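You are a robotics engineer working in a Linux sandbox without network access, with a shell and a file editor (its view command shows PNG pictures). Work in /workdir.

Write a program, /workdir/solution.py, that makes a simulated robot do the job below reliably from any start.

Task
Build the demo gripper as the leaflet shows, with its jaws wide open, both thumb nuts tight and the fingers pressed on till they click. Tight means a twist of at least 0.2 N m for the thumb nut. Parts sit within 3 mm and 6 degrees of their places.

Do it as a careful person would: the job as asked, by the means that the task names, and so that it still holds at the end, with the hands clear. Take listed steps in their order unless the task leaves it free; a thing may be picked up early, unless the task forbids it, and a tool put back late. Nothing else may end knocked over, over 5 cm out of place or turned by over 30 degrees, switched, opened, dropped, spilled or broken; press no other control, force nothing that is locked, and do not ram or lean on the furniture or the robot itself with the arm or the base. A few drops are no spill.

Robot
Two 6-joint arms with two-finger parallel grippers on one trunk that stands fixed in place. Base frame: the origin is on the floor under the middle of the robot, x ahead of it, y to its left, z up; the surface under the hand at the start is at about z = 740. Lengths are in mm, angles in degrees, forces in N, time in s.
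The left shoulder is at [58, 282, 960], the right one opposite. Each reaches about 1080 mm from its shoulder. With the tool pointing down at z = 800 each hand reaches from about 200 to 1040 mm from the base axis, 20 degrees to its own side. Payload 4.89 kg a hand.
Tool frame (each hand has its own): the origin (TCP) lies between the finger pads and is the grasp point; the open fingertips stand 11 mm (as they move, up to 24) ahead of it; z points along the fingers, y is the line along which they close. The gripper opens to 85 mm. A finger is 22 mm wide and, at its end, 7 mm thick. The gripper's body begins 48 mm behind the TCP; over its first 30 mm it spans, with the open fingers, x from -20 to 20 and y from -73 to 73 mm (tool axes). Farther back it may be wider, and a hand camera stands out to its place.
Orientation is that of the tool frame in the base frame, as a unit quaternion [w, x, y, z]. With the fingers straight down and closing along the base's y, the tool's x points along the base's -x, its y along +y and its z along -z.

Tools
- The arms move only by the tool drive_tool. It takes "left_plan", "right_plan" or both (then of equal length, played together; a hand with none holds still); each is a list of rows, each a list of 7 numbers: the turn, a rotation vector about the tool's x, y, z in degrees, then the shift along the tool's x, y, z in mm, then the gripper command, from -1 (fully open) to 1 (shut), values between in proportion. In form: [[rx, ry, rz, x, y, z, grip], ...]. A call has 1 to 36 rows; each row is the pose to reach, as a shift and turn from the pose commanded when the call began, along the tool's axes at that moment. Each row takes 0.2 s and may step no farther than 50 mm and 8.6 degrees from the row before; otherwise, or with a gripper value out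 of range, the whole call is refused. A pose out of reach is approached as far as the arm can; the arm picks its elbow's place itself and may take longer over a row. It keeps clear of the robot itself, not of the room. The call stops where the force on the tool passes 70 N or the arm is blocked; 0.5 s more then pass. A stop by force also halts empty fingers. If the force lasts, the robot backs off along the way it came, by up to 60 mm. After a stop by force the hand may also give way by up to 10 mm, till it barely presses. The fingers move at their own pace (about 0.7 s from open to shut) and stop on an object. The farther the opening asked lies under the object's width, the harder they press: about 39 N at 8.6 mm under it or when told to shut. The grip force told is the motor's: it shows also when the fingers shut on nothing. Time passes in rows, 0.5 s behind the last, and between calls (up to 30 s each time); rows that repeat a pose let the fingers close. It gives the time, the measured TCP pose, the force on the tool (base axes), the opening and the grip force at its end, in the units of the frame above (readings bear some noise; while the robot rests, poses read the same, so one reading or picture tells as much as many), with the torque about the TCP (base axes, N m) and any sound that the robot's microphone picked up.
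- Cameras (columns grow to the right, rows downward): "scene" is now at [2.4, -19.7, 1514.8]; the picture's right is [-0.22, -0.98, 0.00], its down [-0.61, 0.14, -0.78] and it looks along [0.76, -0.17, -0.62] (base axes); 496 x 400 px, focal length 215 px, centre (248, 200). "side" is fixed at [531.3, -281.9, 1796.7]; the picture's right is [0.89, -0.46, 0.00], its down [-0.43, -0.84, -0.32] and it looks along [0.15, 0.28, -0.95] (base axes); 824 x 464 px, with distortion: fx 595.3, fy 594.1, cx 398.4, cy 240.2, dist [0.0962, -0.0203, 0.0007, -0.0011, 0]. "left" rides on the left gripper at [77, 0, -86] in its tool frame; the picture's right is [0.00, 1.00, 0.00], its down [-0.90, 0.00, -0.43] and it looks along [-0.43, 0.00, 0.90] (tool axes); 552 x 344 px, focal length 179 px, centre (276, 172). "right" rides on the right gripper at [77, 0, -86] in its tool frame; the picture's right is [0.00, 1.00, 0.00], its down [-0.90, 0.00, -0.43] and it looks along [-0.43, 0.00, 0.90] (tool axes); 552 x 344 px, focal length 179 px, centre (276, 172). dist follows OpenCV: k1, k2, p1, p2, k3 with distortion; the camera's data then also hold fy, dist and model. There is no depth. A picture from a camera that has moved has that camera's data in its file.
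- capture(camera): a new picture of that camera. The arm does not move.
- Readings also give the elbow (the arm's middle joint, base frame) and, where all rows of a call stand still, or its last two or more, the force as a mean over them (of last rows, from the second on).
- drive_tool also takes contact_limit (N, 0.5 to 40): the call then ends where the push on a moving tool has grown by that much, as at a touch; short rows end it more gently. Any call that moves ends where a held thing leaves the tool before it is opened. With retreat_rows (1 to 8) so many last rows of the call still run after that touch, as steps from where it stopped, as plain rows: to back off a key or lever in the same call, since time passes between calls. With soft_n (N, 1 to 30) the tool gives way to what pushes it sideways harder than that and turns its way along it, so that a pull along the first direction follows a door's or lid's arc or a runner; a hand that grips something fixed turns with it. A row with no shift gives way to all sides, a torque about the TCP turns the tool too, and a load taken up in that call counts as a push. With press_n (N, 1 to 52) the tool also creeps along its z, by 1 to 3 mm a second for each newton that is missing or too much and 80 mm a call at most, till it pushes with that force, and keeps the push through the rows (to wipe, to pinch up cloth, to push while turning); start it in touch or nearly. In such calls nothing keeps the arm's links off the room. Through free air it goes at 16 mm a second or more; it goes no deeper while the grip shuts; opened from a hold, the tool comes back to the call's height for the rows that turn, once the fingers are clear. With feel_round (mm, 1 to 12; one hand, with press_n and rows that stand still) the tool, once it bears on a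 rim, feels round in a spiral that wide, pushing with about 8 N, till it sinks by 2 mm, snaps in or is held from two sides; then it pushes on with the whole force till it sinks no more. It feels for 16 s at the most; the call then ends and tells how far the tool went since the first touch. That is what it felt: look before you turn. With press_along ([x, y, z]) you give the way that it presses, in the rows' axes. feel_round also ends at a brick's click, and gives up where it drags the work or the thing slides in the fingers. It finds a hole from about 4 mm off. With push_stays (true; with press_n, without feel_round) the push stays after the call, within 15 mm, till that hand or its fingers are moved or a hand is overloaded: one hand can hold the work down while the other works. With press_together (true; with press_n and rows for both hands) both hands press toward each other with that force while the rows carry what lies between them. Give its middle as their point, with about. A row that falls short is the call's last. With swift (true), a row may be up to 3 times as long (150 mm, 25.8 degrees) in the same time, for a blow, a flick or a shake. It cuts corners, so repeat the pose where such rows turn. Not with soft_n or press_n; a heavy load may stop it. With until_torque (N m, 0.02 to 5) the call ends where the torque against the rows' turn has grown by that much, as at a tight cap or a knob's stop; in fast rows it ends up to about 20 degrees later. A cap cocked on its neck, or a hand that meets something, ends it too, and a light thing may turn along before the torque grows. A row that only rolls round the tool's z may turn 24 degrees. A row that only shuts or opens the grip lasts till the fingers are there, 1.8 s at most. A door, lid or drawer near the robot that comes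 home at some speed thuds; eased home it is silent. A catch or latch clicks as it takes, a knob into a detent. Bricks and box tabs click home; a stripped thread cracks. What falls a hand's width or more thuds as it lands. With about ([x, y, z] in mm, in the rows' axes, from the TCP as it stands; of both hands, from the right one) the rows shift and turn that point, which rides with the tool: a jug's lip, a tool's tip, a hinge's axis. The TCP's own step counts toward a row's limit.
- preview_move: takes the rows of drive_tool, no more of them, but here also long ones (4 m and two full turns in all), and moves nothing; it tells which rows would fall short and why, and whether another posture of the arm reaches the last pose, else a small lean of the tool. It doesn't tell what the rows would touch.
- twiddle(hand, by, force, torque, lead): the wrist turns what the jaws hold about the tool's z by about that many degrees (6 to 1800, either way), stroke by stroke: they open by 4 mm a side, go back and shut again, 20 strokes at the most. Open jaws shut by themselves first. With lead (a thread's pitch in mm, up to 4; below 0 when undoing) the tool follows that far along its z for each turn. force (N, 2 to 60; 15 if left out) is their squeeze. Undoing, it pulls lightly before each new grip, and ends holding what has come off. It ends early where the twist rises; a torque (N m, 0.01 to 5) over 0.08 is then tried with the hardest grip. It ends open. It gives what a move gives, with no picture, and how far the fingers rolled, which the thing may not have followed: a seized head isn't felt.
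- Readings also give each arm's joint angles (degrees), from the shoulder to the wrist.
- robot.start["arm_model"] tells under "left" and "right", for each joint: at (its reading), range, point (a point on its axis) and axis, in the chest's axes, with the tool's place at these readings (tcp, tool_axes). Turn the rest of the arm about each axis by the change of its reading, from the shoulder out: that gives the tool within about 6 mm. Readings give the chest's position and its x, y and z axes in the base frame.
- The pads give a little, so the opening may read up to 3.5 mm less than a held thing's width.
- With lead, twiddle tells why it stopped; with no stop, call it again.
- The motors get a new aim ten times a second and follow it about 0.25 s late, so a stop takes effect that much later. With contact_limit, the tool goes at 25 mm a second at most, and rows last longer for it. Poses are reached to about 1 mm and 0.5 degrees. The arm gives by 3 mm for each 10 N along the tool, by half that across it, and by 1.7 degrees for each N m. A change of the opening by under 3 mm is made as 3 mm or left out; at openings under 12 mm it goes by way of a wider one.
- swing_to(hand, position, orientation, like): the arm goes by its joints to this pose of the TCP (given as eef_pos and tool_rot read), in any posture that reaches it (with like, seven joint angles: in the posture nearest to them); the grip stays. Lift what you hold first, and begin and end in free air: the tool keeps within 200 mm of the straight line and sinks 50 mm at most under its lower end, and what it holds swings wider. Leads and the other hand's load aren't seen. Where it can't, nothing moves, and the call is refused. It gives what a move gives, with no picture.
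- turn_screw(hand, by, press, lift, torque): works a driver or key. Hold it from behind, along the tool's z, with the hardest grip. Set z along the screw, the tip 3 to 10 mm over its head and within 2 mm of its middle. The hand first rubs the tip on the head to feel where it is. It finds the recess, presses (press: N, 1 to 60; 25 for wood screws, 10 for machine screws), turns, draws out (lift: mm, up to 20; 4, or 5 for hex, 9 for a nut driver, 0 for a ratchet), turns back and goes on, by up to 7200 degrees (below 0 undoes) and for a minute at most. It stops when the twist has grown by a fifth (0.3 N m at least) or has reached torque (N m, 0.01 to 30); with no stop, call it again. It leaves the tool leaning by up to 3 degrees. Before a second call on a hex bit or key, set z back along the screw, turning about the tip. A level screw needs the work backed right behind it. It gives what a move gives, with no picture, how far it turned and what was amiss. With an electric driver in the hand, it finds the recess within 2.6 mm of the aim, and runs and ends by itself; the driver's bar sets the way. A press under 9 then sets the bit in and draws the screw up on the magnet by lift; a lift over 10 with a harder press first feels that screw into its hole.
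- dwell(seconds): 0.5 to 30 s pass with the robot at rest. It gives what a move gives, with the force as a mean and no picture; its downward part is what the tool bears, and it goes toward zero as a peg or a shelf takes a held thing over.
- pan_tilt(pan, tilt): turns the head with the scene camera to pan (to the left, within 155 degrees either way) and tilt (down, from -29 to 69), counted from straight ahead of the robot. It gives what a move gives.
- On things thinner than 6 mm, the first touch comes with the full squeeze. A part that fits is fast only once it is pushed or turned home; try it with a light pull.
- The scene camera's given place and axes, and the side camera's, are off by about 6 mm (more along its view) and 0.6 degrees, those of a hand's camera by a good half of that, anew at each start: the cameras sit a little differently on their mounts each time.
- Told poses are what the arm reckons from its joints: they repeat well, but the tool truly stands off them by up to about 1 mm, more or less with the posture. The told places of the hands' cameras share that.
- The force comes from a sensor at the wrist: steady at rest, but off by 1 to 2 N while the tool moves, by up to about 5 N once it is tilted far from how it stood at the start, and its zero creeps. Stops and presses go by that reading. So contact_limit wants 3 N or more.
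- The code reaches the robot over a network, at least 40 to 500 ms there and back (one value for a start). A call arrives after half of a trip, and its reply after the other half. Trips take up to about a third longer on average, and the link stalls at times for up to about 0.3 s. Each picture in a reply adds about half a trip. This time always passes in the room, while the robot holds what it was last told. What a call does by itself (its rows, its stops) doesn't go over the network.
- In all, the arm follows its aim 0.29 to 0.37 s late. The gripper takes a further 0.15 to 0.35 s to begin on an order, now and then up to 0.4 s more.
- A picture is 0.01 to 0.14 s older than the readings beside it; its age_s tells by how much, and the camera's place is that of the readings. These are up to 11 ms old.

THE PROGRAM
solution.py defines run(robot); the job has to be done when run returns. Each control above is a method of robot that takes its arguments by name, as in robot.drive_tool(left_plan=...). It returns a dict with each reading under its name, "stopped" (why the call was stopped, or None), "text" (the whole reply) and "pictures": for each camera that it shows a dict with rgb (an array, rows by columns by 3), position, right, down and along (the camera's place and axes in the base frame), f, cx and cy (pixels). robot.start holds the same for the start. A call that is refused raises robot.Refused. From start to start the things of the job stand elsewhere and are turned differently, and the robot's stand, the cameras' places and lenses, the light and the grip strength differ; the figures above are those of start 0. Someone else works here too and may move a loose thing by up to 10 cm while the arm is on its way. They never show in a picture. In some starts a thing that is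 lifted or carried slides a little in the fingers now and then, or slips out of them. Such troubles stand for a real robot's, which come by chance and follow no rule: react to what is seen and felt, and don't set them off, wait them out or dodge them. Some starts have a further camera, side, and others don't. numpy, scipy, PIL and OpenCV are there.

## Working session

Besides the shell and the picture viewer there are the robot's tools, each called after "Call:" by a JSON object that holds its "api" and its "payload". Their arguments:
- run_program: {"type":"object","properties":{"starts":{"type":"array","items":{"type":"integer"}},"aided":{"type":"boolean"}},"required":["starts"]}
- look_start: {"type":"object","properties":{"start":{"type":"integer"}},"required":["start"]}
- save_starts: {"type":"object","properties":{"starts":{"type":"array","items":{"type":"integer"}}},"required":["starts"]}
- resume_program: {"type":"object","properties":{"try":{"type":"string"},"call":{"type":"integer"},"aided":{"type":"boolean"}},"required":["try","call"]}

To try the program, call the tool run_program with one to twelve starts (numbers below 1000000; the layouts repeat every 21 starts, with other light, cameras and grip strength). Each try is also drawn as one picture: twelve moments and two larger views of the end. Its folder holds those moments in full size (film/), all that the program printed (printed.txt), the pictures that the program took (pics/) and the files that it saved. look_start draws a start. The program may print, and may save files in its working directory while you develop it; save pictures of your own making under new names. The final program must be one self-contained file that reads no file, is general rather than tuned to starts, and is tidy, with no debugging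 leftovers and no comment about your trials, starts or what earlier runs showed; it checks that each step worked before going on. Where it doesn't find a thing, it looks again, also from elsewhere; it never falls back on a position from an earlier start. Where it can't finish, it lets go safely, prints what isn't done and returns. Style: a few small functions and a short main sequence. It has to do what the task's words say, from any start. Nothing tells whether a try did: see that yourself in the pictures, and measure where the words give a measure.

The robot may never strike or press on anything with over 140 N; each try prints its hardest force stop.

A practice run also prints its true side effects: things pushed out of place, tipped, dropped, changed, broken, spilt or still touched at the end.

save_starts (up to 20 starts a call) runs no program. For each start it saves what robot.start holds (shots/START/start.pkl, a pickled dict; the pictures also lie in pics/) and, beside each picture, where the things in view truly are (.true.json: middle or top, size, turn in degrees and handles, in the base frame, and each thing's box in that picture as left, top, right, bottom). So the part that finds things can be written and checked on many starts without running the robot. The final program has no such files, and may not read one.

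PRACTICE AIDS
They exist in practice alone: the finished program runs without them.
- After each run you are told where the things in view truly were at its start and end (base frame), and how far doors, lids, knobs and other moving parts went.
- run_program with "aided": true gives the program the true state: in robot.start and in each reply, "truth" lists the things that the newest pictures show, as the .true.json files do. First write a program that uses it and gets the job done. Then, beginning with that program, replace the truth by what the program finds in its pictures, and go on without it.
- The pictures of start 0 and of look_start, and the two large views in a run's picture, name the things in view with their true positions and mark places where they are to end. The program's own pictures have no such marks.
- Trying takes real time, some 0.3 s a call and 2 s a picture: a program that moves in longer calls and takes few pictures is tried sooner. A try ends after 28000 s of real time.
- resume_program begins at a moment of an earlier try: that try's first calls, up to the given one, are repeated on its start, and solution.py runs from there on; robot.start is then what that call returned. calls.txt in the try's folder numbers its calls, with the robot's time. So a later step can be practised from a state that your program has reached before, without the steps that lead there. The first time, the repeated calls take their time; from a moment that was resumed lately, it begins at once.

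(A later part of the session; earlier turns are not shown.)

```bash
cd /workdir && cat x1.py && cat lst.py && python lst.py && ls runs runs/008_start11
```

```text
SH = dict(body=body_shape(), bush=bush_shape(), pinion=pinion_shape(), rack=rack_shape(), cover=cover_shape(), nut=nut_shape(), finger=finger_shape())
NAMES = {'gripper body':'body','flanged bush':'bush','pinion gear':'pinion','jaw rack':'rack','gripper cover':'cover','thumb nut':'nut','gripper finger':'finger'}
GR = dict(bush=(3,12,90),pinion=(2,27.3,30),rack=(19,12,90),cover=(7,19.6,90),nut=(7,25,90),finger=(10,22,180))
def truth(robot):
    out={}
    for t in robot.start['truth']:
        if t['name'] in NAMES:
            k=NAMES[t['name']]; T=pose((*t['centre'][:2],TABLE),t['yaw'])
            out.setdefault(k,[]).append(T@shift(*{'rack':(-25,7),'finger':(-1.5,0)}.get(k,(0,0))))
    return out
def up(T,dz): return shift(z=dz)@T
def at_z(T,z): return up(T,z-T[2,3])
def travel(h,T,z=900):
    s=h.move(at_z(h.tool,max(z,h.tool[2,3])),at_z(T,max(z,T[2,3])),T)
    if s: print('travel',s)
def pick(h,k,T,turn):
    tips,w,_=GR[k]; G=shift(z=tips)@pose(yaw=turn)@DOWN@shift(z=-fingertip(w))
    h.grip=1-(w+20)/42.5
    travel(h,up(T@G,45)); v=h.look(k+' pre')
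    T2,sc=fit(v,SH[k],T,[3,3,0.5,0,0,3 if k not in('bush','nut') else 0])
    print(k,'seen',P(inv(T)@T2),round(sc,2)); T=T2
    h.move(T@G,step=20); print('  grasp err',P(inv(T@G)@h.tool))
    h.shut(); print('  width',h.width,h.reply[h.side+'_grasp_force'],h.force)
    h.move(up(h.tool,30),step=20); v=h.look(k+' held')
    H0=inv(G); Hh,sc=fit(v,SH[k],v.tool@H0,[1.5,0.3,0.5,0.5,2,2 if k not in('bush','nut') else 0],axes=v.tool)
    Hh=inv(v.tool)@Hh; print('  held',P(G@Hh),round(sc,2),h.width)
    return Hh
def hover(h,k,Hh,B,seat,gap,screens):
    travel(h,up(B@seat@inv(Hh),gap)); v=h.look(k+' hover')
    H2,sc=fit(v,SH[k],v.tool@Hh,[1.5,0.3,0.5,0.5,2,2 if k not in('bush','nut') else 0],axes=v.tool)
    B2,sb=fit(v,SH['body'],B,[2,2,0.7,0.1,0.1,1],screens=[(SH[k],H2)]+[(SH[n],B@S) for n,S in screens])
    H2=inv(v.tool)@H2
    print('  hover held',P(inv(Hh)@H2),round(sc,2),'body',P(inv(B)@B2),round(sb,2))
    return H2,B2
def insert(h,k,Hh,B,seat,gap):
    goal=B@seat@inv(Hh)
    h.move(up(goal,gap)); print('  above',P(inv(goal)@h.tool),h.force)
    s=h.move(up(goal,-2),step=1.5,contact_limit=6)
    print('  insert',s,P(inv(goal)@h.tool),h.force)
    return goal
def release(h,k,B,seat,screens):
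    h.open(GR[k][1]+10); h.move(up(h.tool,25),step=15); v=h.look(k+' placed')
    B2,sb=fit(v,SH['body'],B,[2,2,0.7,0.1,0.1,1],screens=[(SH[k],B@seat)]+[(SH[n],B@S) for n,S in screens])
    T,sc=fit(v,SH[k],B2@seat,[1,1,1,0.5,0.5,3 if k not in('bush','nut') else 0],screens=[(SH['body'],B2)]+[(SH[n],B@S) for n,S in screens])
    print('  placed',P(inv(B2)@T),round(sc,2),'body',P(inv(B)@B2),round(sb,2))
    screens.append((k,inv(B2)@T))
def best_turn(h,T,goal,turns):
    return min(turns,key=lambda a:max(abs(h.twist(X@pose(yaw=a)@DOWN)) for X in (T,goal)))
def run(robot):
    W=truth(robot); hands=[Hand(robot,s) for s in('left','right')]
    B0=W['body'][0]; BB={}
    for h in hands:
        h.mount,sc=mount_from_pads(h.look('pads')); print(h.side,P(inv(MOUNT)@h.mount),sc)
        h.park=pose((560,430*h.sign,1000))@DOWN; h.move(h.park)
    for h in hands:
        vs=[]
        for a in (-90,0,90):
            travel(h,pose((*B0[:2,3],880),a+h.wrist(B0@DOWN)[0])@DOWN@shift(-25)); vs.append(h.look('cal'))
        h.mount,BB[h.side],sc=mount_from_views(vs,SH['body'],B0); print(h.side,P(inv(MOUNT)@h.mount),P(BB[h.side]),sc)
        travel(h,h.park)
    done=[]
    steps=[('bush',0,shift(z=47),13),('pinion',0,shift(z=49),11),('rack',0,pose((-49,0,45)),15),('rack',1,pose((49,0,45),180),15),('cover',0,shift(z=60),23),
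           ('nut',0,shift(0,37.1,65),15),('nut',1,shift(0,-37.1,65),15),('finger',0,pose((-49,0,65.5)),18),('finger',1,pose((49,0,65.5),180),18)]
    for k,i,seat,gap in steps:
        T=W[k][i]; h=max(hands,key=lambda h:h.slack(up(T@DOWN,100))); B=BB[h.side]
        for o in hands:
            if o is not h and apart(o.tool,o.park)>20: travel(o,o.park)
        if k in('bush','nut'):
            T=pose(T[:3,3],h.wrist(T@DOWN)[0]); turn=0
            seat=seat@pose(yaw=min((0,180) if k=='nut' else (90,270),key=lambda a:abs(h.twist(B@pose(yaw=a)@DOWN))))
            if k=='nut': seat=seat@pose(yaw=90 if h.twist(B@seat@DOWN)<0 else -90)
        elif k=='pinion':
            turn=min(range(15,360,30),key=lambda a:abs(h.twist(T@pose(yaw=a)@DOWN)))
            a=min((75,105,255,285),key=lambda a:abs(h.twist(B@pose(yaw=a)@DOWN))); seat=seat@pose(yaw=a-turn)
        else: turn=best_turn(h,T,B@seat,dict(rack=(0,90,180,270),cover=(0,90,180,270),finger=(0,180))[k])
        print('==',k,h.side,turn,h.reply['time'])
        Hh=pick(h,k,T,turn)
        Hh,B=hover(h,k,Hh,B,seat,gap+5,done)
        goal=insert(h,k,Hh,B,seat,gap+2)
        if k=='nut':
            for _ in range(4):
                o=h.read(robot.twiddle(hand=h.side,by=1800,force=15,torque=0.3,lead=1.0)); print('  tw',P(inv(goal)@h.tool),{a:b for a,b in o.items() if 'left' not in a and 'right' not in a and a not in('text','pictures')})
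                if h.tool[2,3]-goal[2,3]<1: break
        if k=='finger':
            o=h.drive([h.tool]*10,press_n=30); print('  press',P(inv(goal)@h.tool),h.force,{a:b for a,b in o.items() if 'left' not in a and 'right' not in a and a not in('text','pictures')})
        release(h,k,B,seat,done)
    for h in hands: travel(h,h.park,930)
import json,glob,pickle,os
for s in range(24):
    d=pickle.load(open(f'shots/{s}/start.pkl','rb'))
    th={}
    for f in glob.glob(f'shots/{s}/pics/*.true.json'):
        for t in json.load(open(f))['things']:
            th[(t['name'],tuple(t['centre']))]=t
    print(s,list(d['pictures']),d['left_eef_pos'],d['right_eef_pos'],d['chest position'],d['chest axes'][0],d['head pan, tilt'], d['pictures']['left']['f'], d['pictures']['right']['f'], d['pictures']['scene']['f'])
    print('   ', '; '.join(f"{k[0].split()[-1]} {[int(x) for x in k[1]]} {t['yaw']:.0f}"+(f" tilt{t['tilt']}" if t['tilt'] else '') for k,t in sorted(th.items())))
    print('   ', set((k[0],tuple(t['size'])) for k,t in th.items()) if s<4 else '')
0 ['scene', 'right', 'left', 'side'] [622.5, 276.9, 1046.0] [603.7, -389.4, 1029.5] [0.1, 0.0, 960.0] [1.0, -0.0004, 0.0] [-12.6, 38.6] 179.3 179.3 214.8
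    bush [933, -61, 746] 104; body [687, -35, 779] -111; cover [802, 221, 750] -169; finger [827, -120, 771] 160; finger [875, 50, 771] 141; rack [652, 122, 759] -132; rack [829, -32, 759] -114; gear [656, 256, 745] 140; nut [756, -340, 747] 36; nut [880, -184, 747] 82
    {('gripper body', (150.0, 100.0, 79.0)), ('jaw rack', (68.0, 32.0, 37.0)), ('thumb nut', (25.0, 25.0, 15.0)), ('flanged bush', (18.0, 18.0, 12.0)), ('gripper finger', (25.0, 22.0, 62.0)), ('gripper cover', (128.0, 90.0, 20.0)), ('pinion gear', (28.0, 28.0, 10.0))}
1 ['scene', 'right', 'left', 'side'] [526.8, 191.1, 1028.5] [608.2, -274.0, 1090.4] [0.0, 0.2, 959.9] [1.0, -0.0004, 0.0] [8.7, 38.5] 179.3 179.3 210.0
    bush [725, -35, 746] -16; body [865, -63, 779] -11; cover [984, 265, 750] -23; finger [640, 7, 771] 93; finger [893, -238, 771] 89; rack [702, -140, 759] 115; rack [843, 76, 759] 28; gear [717, 184, 745] 124; nut [695, -258, 747] 94; nut [818, -200, 747] -13
    {('gripper body', (150.0, 100.0, 79.0)), ('jaw rack', (68.0, 32.0, 37.0)), ('thumb nut', (25.0, 25.0, 15.0)), ('flanged bush', (18.0, 18.0, 12.0)), ('gripper finger', (25.0, 22.0, 62.0)), ('gripper cover', (128.0, 90.0, 20.0)), ('pinion gear', (28.0, 28.0, 10.0))}
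2 ['scene', 'right', 'left', 'side'] [546.6, 123.6, 1053.2] [636.8, -367.4, 1000.3] [-0.2, -0.1, 960.0] [1.0, 0.0, 0.0] [-1.0, 39.2] 179.3 179.3 190.7
    bush [715, -116, 746] -126; body [832, -114, 779] -109; cover [951, 107, 750] 62; finger [771, -294, 771] -132; finger [773, -371, 771] 101; rack [672, 194, 759] -3; rack [729, 62, 759] -84; gear [623, 71, 745] -122; nut [729, -224, 747] -93; nut [947, -283, 747] -163
    {('gripper body', (150.0, 100.0, 79.0)), ('jaw rack', (68.0, 32.0, 37.0)), ('thumb nut', (25.0, 25.0, 15.0)), ('flanged bush', (18.0, 18.0, 12.0)), ('gripper finger', (25.0, 22.0, 62.0)), ('gripper cover', (128.0, 90.0, 20.0)), ('pinion gear', (28.0, 28.0, 10.0))}
3 ['scene', 'right', 'left', 'side'] [533.8, 171.4, 1027.8] [506.4, -240.4, 1041.6] [0.0, -0.0, 959.9] [1.0, -0.0004, 0.0] [-8.4, 38.4] 179.3 179.3 222.9
    bush [808, 4, 746] 152; body [864, -106, 779] 0; cover [785, 117, 750] 130; finger [725, -289, 771] -15; finger [873, -321, 771] -39; rack [677, 254, 759] -139; rack [722, -52, 759] 110; gear [645, 76, 745] -22; nut [653, -73, 747] -151; nut [719, -138, 747] -109
    {('gripper body', (150.0, 100.0, 79.0)), ('jaw rack', (68.0, 32.0, 37.0)), ('thumb nut', (25.0, 25.0, 15.0)), ('flanged bush', (18.0, 18.0, 12.0)), ('gripper finger', (25.0, 22.0, 62.0)), ('gripper cover', (128.0, 90.0, 20.0)), ('pinion gear', (28.0, 28.0, 10.0))}
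4 ['scene', 'right', 'left', 'side'] [513.2, 224.5, 1091.8] [555.8, -267.4, 1073.9] [0.0, 0.0, 960.0] [1.0, -0.0004, 0.0] [2.6, 48.4] 179.3 179.3 245.1
    bush [705, -76, 746] 64; body [799, -13, 779] -76; cover [928, 231, 750] -24; finger [722, -267, 771] 27; finger [902, 5, 771] 55; rack [635, -94, 759] 142; rack [748, 121, 759] -35; gear [746, 287, 745] 75; nut [802, -173, 747] 129; nut [837, -228, 747] 38
    
5 ['scene', 'right', 'left', 'side'] [579.4, 350.6, 1009.8] [533.7, -170.6, 1018.0] [0.0, -0.1, 960.1] [1.0, -0.0004, 0.0] [8.4, 35.8] 179.3 179.3 211.7
    bush [730, 281, 746] 70; body [815, -53, 779] -140; cover [878, 368, 750] -151; finger [627, -76, 771] 7; finger [696, -253, 771] -161; rack [681, 241, 759] 79; rack [983, 111, 759] -80; gear [835, 159, 745] -89; nut [660, 145, 747] 94; nut [766, 223, 747] 171
    
6 ['scene', 'right', 'left', 'side'] [603.7, 187.8, 1007.0] [669.4, -411.4, 1034.4] [-0.1, -0.0, 960.1] [1.0, 0.0, 0.0] [5.7, 33.8] 179.3 179.3 199.2
    bush [849, -182, 746] 4; body [720, -350, 779] -140; cover [922, 160, 750] -139; finger [792, -163, 771] 96; finger [901, 52, 771] 103; rack [774, 314, 759] 123; rack [962, -35, 759] 105; gear [780, 168, 745] -80; nut [760, 31, 747] -144; nut [832, -10, 747] -145
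    
7 ['scene', 'right', 'left', 'side'] [699.3, 321.3, 1015.8] [532.4, -174.8, 1026.5] [-0.0, -0.0, 960.0] [1.0, -0.0004, 0.0] [4.0, 45.7] 179.3 179.3 210.9
    bush [771, -236, 746] -40; body [779, -72, 779] 153; cover [909, 200, 750] -178; finger [821, -229, 771] -19; finger [902, -56, 771] 125; rack [664, 220, 759] 136; rack [824, 63, 759] -84; gear [691, 297, 745] -142; nut [618, -135, 747] 48; nut [775, 138, 747] 142
    
8 ['scene', 'right', 'left', 'side'] [663.2, 338.1, 1005.4] [639.1, -197.3, 1012.9] [0.1, 0.1, 960.3] [1.0, -0.0004, 0.0] [3.3, 42.5] 179.3 179.3 255.9
    bush [934, 185, 746] 171; body [839, 90, 779] -84; cover [902, 338, 750] -3; finger [841, -59, 771] -95; finger [884, -228, 771] -66; rack [690, 290, 759] -84; rack [712, 185, 759] 10; gear [747, 331, 745] -144; nut [905, -153, 747] 91; nut [949, 52, 747] -4
    
9 ['scene', 'right', 'left', 'side'] [531.1, 178.6, 1085.9] [522.5, -331.0, 1030.8] [0.2, 0.0, 960.0] [1.0, 0.0, 0.0] [1.6, 45.1] 179.3 179.3 190.0
    bush [654, -108, 746] 81; body [683, -253, 779] -59; cover [803, 317, 750] -47; finger [862, -67, 771] -177; finger [896, -339, 771] -155; rack [800, 149, 759] -157; rack [877, 2, 759] -126; gear [697, 168, 745] 28; nut [801, -160, 747] 172; nut [838, -265, 747] -11
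    
10 ['scene', 'right', 'left', 'side'] [632.6, 142.3, 1049.4] [531.5, -334.2, 997.9] [0.0, 0.1, 960.1] [1.0, 0.0, 0.0] [-3.7, 44.0] 179.3 179.3 253.0
    bush [687, -192, 746] -39; body [861, -19, 779] -105; cover [852, 237, 750] -104; finger [698, -280, 771] 144; finger [795, -416, 771] -29; rack [714, 151, 759] -103; rack [737, 45, 759] 78; gear [664, 77, 745] 108; nut [791, -341, 747] -132; nut [820, -177, 747] -112
    
11 ['scene', 'right', 'left', 'side'] [618.3, 368.4, 1101.1] [558.8, -215.6, 1075.7] [-0.1, 0.1, 959.9] [1.0, -0.0004, 0.0] [11.4, 41.9] 179.3 179.3 253.2
    bush [732, 351, 746] 49; body [725, 32, 779] 151; cover [843, 363, 750] -60; finger [597, 97, 771] 137; finger [911, 108, 771] -98; rack [649, 278, 759] -79; rack [650, 162, 759] -13; gear [801, 221, 745] -41; nut [691, -197, 747] 99; nut [782, 160, 747] 150
    
12 ['scene', 'right', 'left', 'side'] [577.1, 224.1, 1012.3] [529.2, -181.8, 1096.0] [0.1, -0.0, 960.0] [1.0, -0.0004, 0.0] [4.0, 42.8] 179.3 179.3 224.6
    bush [729, 191, 746] 18; body [901, 104, 779] 152; cover [839, 283, 750] -153; finger [703, -230, 771] 118; finger [743, -52, 771] -73; rack [672, 95, 759] -5; rack [875, -18, 759] 177; gear [720, -126, 745] 87; nut [695, 42, 747] 170; nut [771, -168, 747] -138
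    
13 ['scene', 'right', 'left', 'side'] [665.3, 313.0, 1048.2] [571.4, -207.3, 1068.9] [0.0, 0.1, 959.9] [1.0, -0.0004, 0.0] [-0.7, 35.2] 179.3 179.3 236.9
    bush [724, 129, 746] 141; body [915, -68, 779] -118; cover [790, 251, 750] 94; finger [628, -89, 771] -58; finger [849, -191, 771] 171; rack [623, 148, 759] -106; rack [771, -32, 759] 47; gear [724, 394, 745] -148; nut [646, -240, 747] 25; nut [647, -188, 747] 74
    
14 ['scene', 'right', 'left', 'side'] [571.0, 207.9, 998.8] [510.0, -311.0, 1027.3] [0.0, -0.2, 960.0] [1.0, 0.0, 0.0] [5.1, 45.3] 179.3 179.3 185.6
    bush [627, 98, 746] 143; body [802, -146, 779] 38; cover [937, 224, 750] 178; finger [815, -341, 771] -134; finger [935, -8, 771] 18; rack [704, 349, 759] -156; rack [721, 56, 759] 15; gear [683, 249, 745] 173; nut [655, -232, 747] -34; nut [772, -19, 747] 67
    
15 ['scene', 'right', 'left', 'side'] [675.5, 362.8, 1081.7] [505.5, -243.1, 1058.8] [-0.1, 0.1, 960.1] [1.0, -0.0004, 0.0] [-3.3, 40.0] 179.3 179.3 250.5
    bush [703, 97, 746] -59; body [798, -79, 779] -13; cover [955, 342, 750] 174; finger [609, -185, 771] -129; finger [943, 20, 771] -20; rack [646, 282, 759] 79; rack [730, 259, 759] 3; gear [727, 394, 745] 106; nut [638, -112, 747] -158; nut [675, -280, 747] -20
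    
16 ['scene', 'right', 'left', 'side'] [584.3, 208.6, 1104.4] [529.7, -183.4, 1039.3] [0.0, 0.0, 960.0] [1.0, -0.0004, 0.0] [-5.2, 35.2] 179.3 179.3 240.8
    bush [695, 88, 746] -93; body [857, 12, 779] -2; cover [1002, 203, 750] -87; finger [676, -57, 771] -135; finger [810, -146, 771] -134; rack [701, 213, 759] 168; rack [868, 134, 759] -94; gear [818, 317, 745] 57; nut [682, -223, 747] 154; nut [981, -49, 747] 18
    
17 ['scene', 'right', 'left', 'side'] [692.6, 358.4, 1041.3] [636.7, -214.2, 1093.5] [0.1, -0.0, 960.1] [1.0, -0.0004, 0.0] [2.1, 35.1] 179.3 179.3 253.9
    bush [785, 181, 746] -27; body [755, -12, 779] 77; cover [901, 276, 750] 76; finger [814, -132, 771] -39; finger [928, 170, 771] -80; rack [625, 185, 759] -60; rack [741, 266, 759] -99; gear [621, 65, 745] 71; nut [630, 12, 747] 51; nut [872, -130, 747] -18
    
18 ['scene', 'right', 'left', 'side'] [619.0, 298.6, 998.8] [661.1, -300.5, 1053.0] [0.0, 0.0, 960.0] [1.0, -0.0004, 0.0] [4.0, 43.4] 179.3 179.3 224.3
    bush [788, 242, 746] -100; body [812, 7, 779] -98; cover [956, 91, 750] -71; finger [671, -179, 771] -101; finger [888, -238, 771] -134; rack [695, 233, 759] 163; rack [964, -74, 759] 161; gear [889, 248, 745] 118; nut [687, -124, 747] 137; nut [773, 196, 747] 130
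    
19 ['scene', 'right', 'left', 'side'] [526.4, 191.6, 1068.9] [644.0, -345.0, 1040.6] [0.0, 0.0, 959.9] [1.0, -0.0004, 0.0] [-6.2, 43.5] 179.3 179.3 241.8
    bush [741, 97, 746] -96; body [720, -25, 779] 109; cover [958, 216, 750] -164; finger [711, -351, 771] 120; finger [817, -487, 771] -131; rack [834, 104, 759] -86; rack [923, 29, 759] -40; gear [753, 210, 745] 132; nut [825, -304, 747] -117; nut [972, -314, 747] 96
    
20 ['scene', 'right', 'left', 'side'] [614.4, 255.9, 1016.1] [593.2, -203.0, 1050.5] [-0.1, -0.1, 959.9] [1.0, -0.0004, 0.0] [3.3, 41.5] 179.3 179.3 206.1
    bush [1011, 39, 746] 3; body [856, 52, 779] -63; cover [895, 411, 750] -71; finger [954, -130, 771] -95; finger [983, -209, 771] 34; rack [820, 248, 759] -157; rack [964, 244, 759] -16; gear [784, 181, 745] 97; nut [850, -221, 747] -143; nut [913, -300, 747] 41
    
21 ['scene', 'right', 'left', 'side'] [565.0, 227.1, 1020.3] [695.6, -355.7, 1012.6] [0.1, 0.1, 960.1] [1.0, -0.0004, 0.0] [-3.9, 45.6] 179.3 179.3 246.8
    bush [933, -61, 746] 104; body [687, -35, 779] -111; cover [802, 221, 750] -169; finger [827, -120, 771] 160; finger [875, 50, 771] 141; rack [652, 122, 759] -132; rack [829, -32, 759] -114; gear [656, 256, 745] 140; nut [756, -340, 747] 36; nut [880, -184, 747] 82
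    
22 ['scene', 'right', 'left', 'side'] [577.1, 261.5, 1072.7] [650.4, -380.2, 1097.8] [-0.1, -0.2, 960.0] [1.0, -0.0004, 0.0] [1.7, 43.2] 179.3 179.3 185.2
    bush [725, -35, 746] -16; body [865, -63, 779] -11; cover [984, 265, 750] -23; finger [640, 7, 771] 93; finger [893, -238, 771] 89; rack [702, -140, 759] 115; rack [843, 76, 759] 28; gear [717, 184, 745] 124; nut [695, -258, 747] 94; nut [818, -200, 747] -13
    
23 ['scene', 'right', 'left', 'side'] [645.6, 152.9, 998.2] [586.2, -352.7, 996.1] [0.1, -0.0, 959.9] [1.0, -0.0004, 0.0] [-12.3, 39.1] 179.3 179.3 235.4
    bush [715, -116, 746] -126; body [832, -114, 779] -109; cover [951, 107, 750] 62; finger [771, -294, 771] -132; finger [773, -372, 771] 101; rack [672, 194, 759] -3; rack [729, 61, 759] -84; gear [623, 71, 745] -122; nut [729, -224, 747] -93; nut [947, -283, 747] -163
    
runs:
003_start0
004_start0
005_start0
006_start0
007_start0
008_start11

runs/008_start11:
calls.txt
film
film.png
pics
printed.txt
solution.py
views.pkl
```

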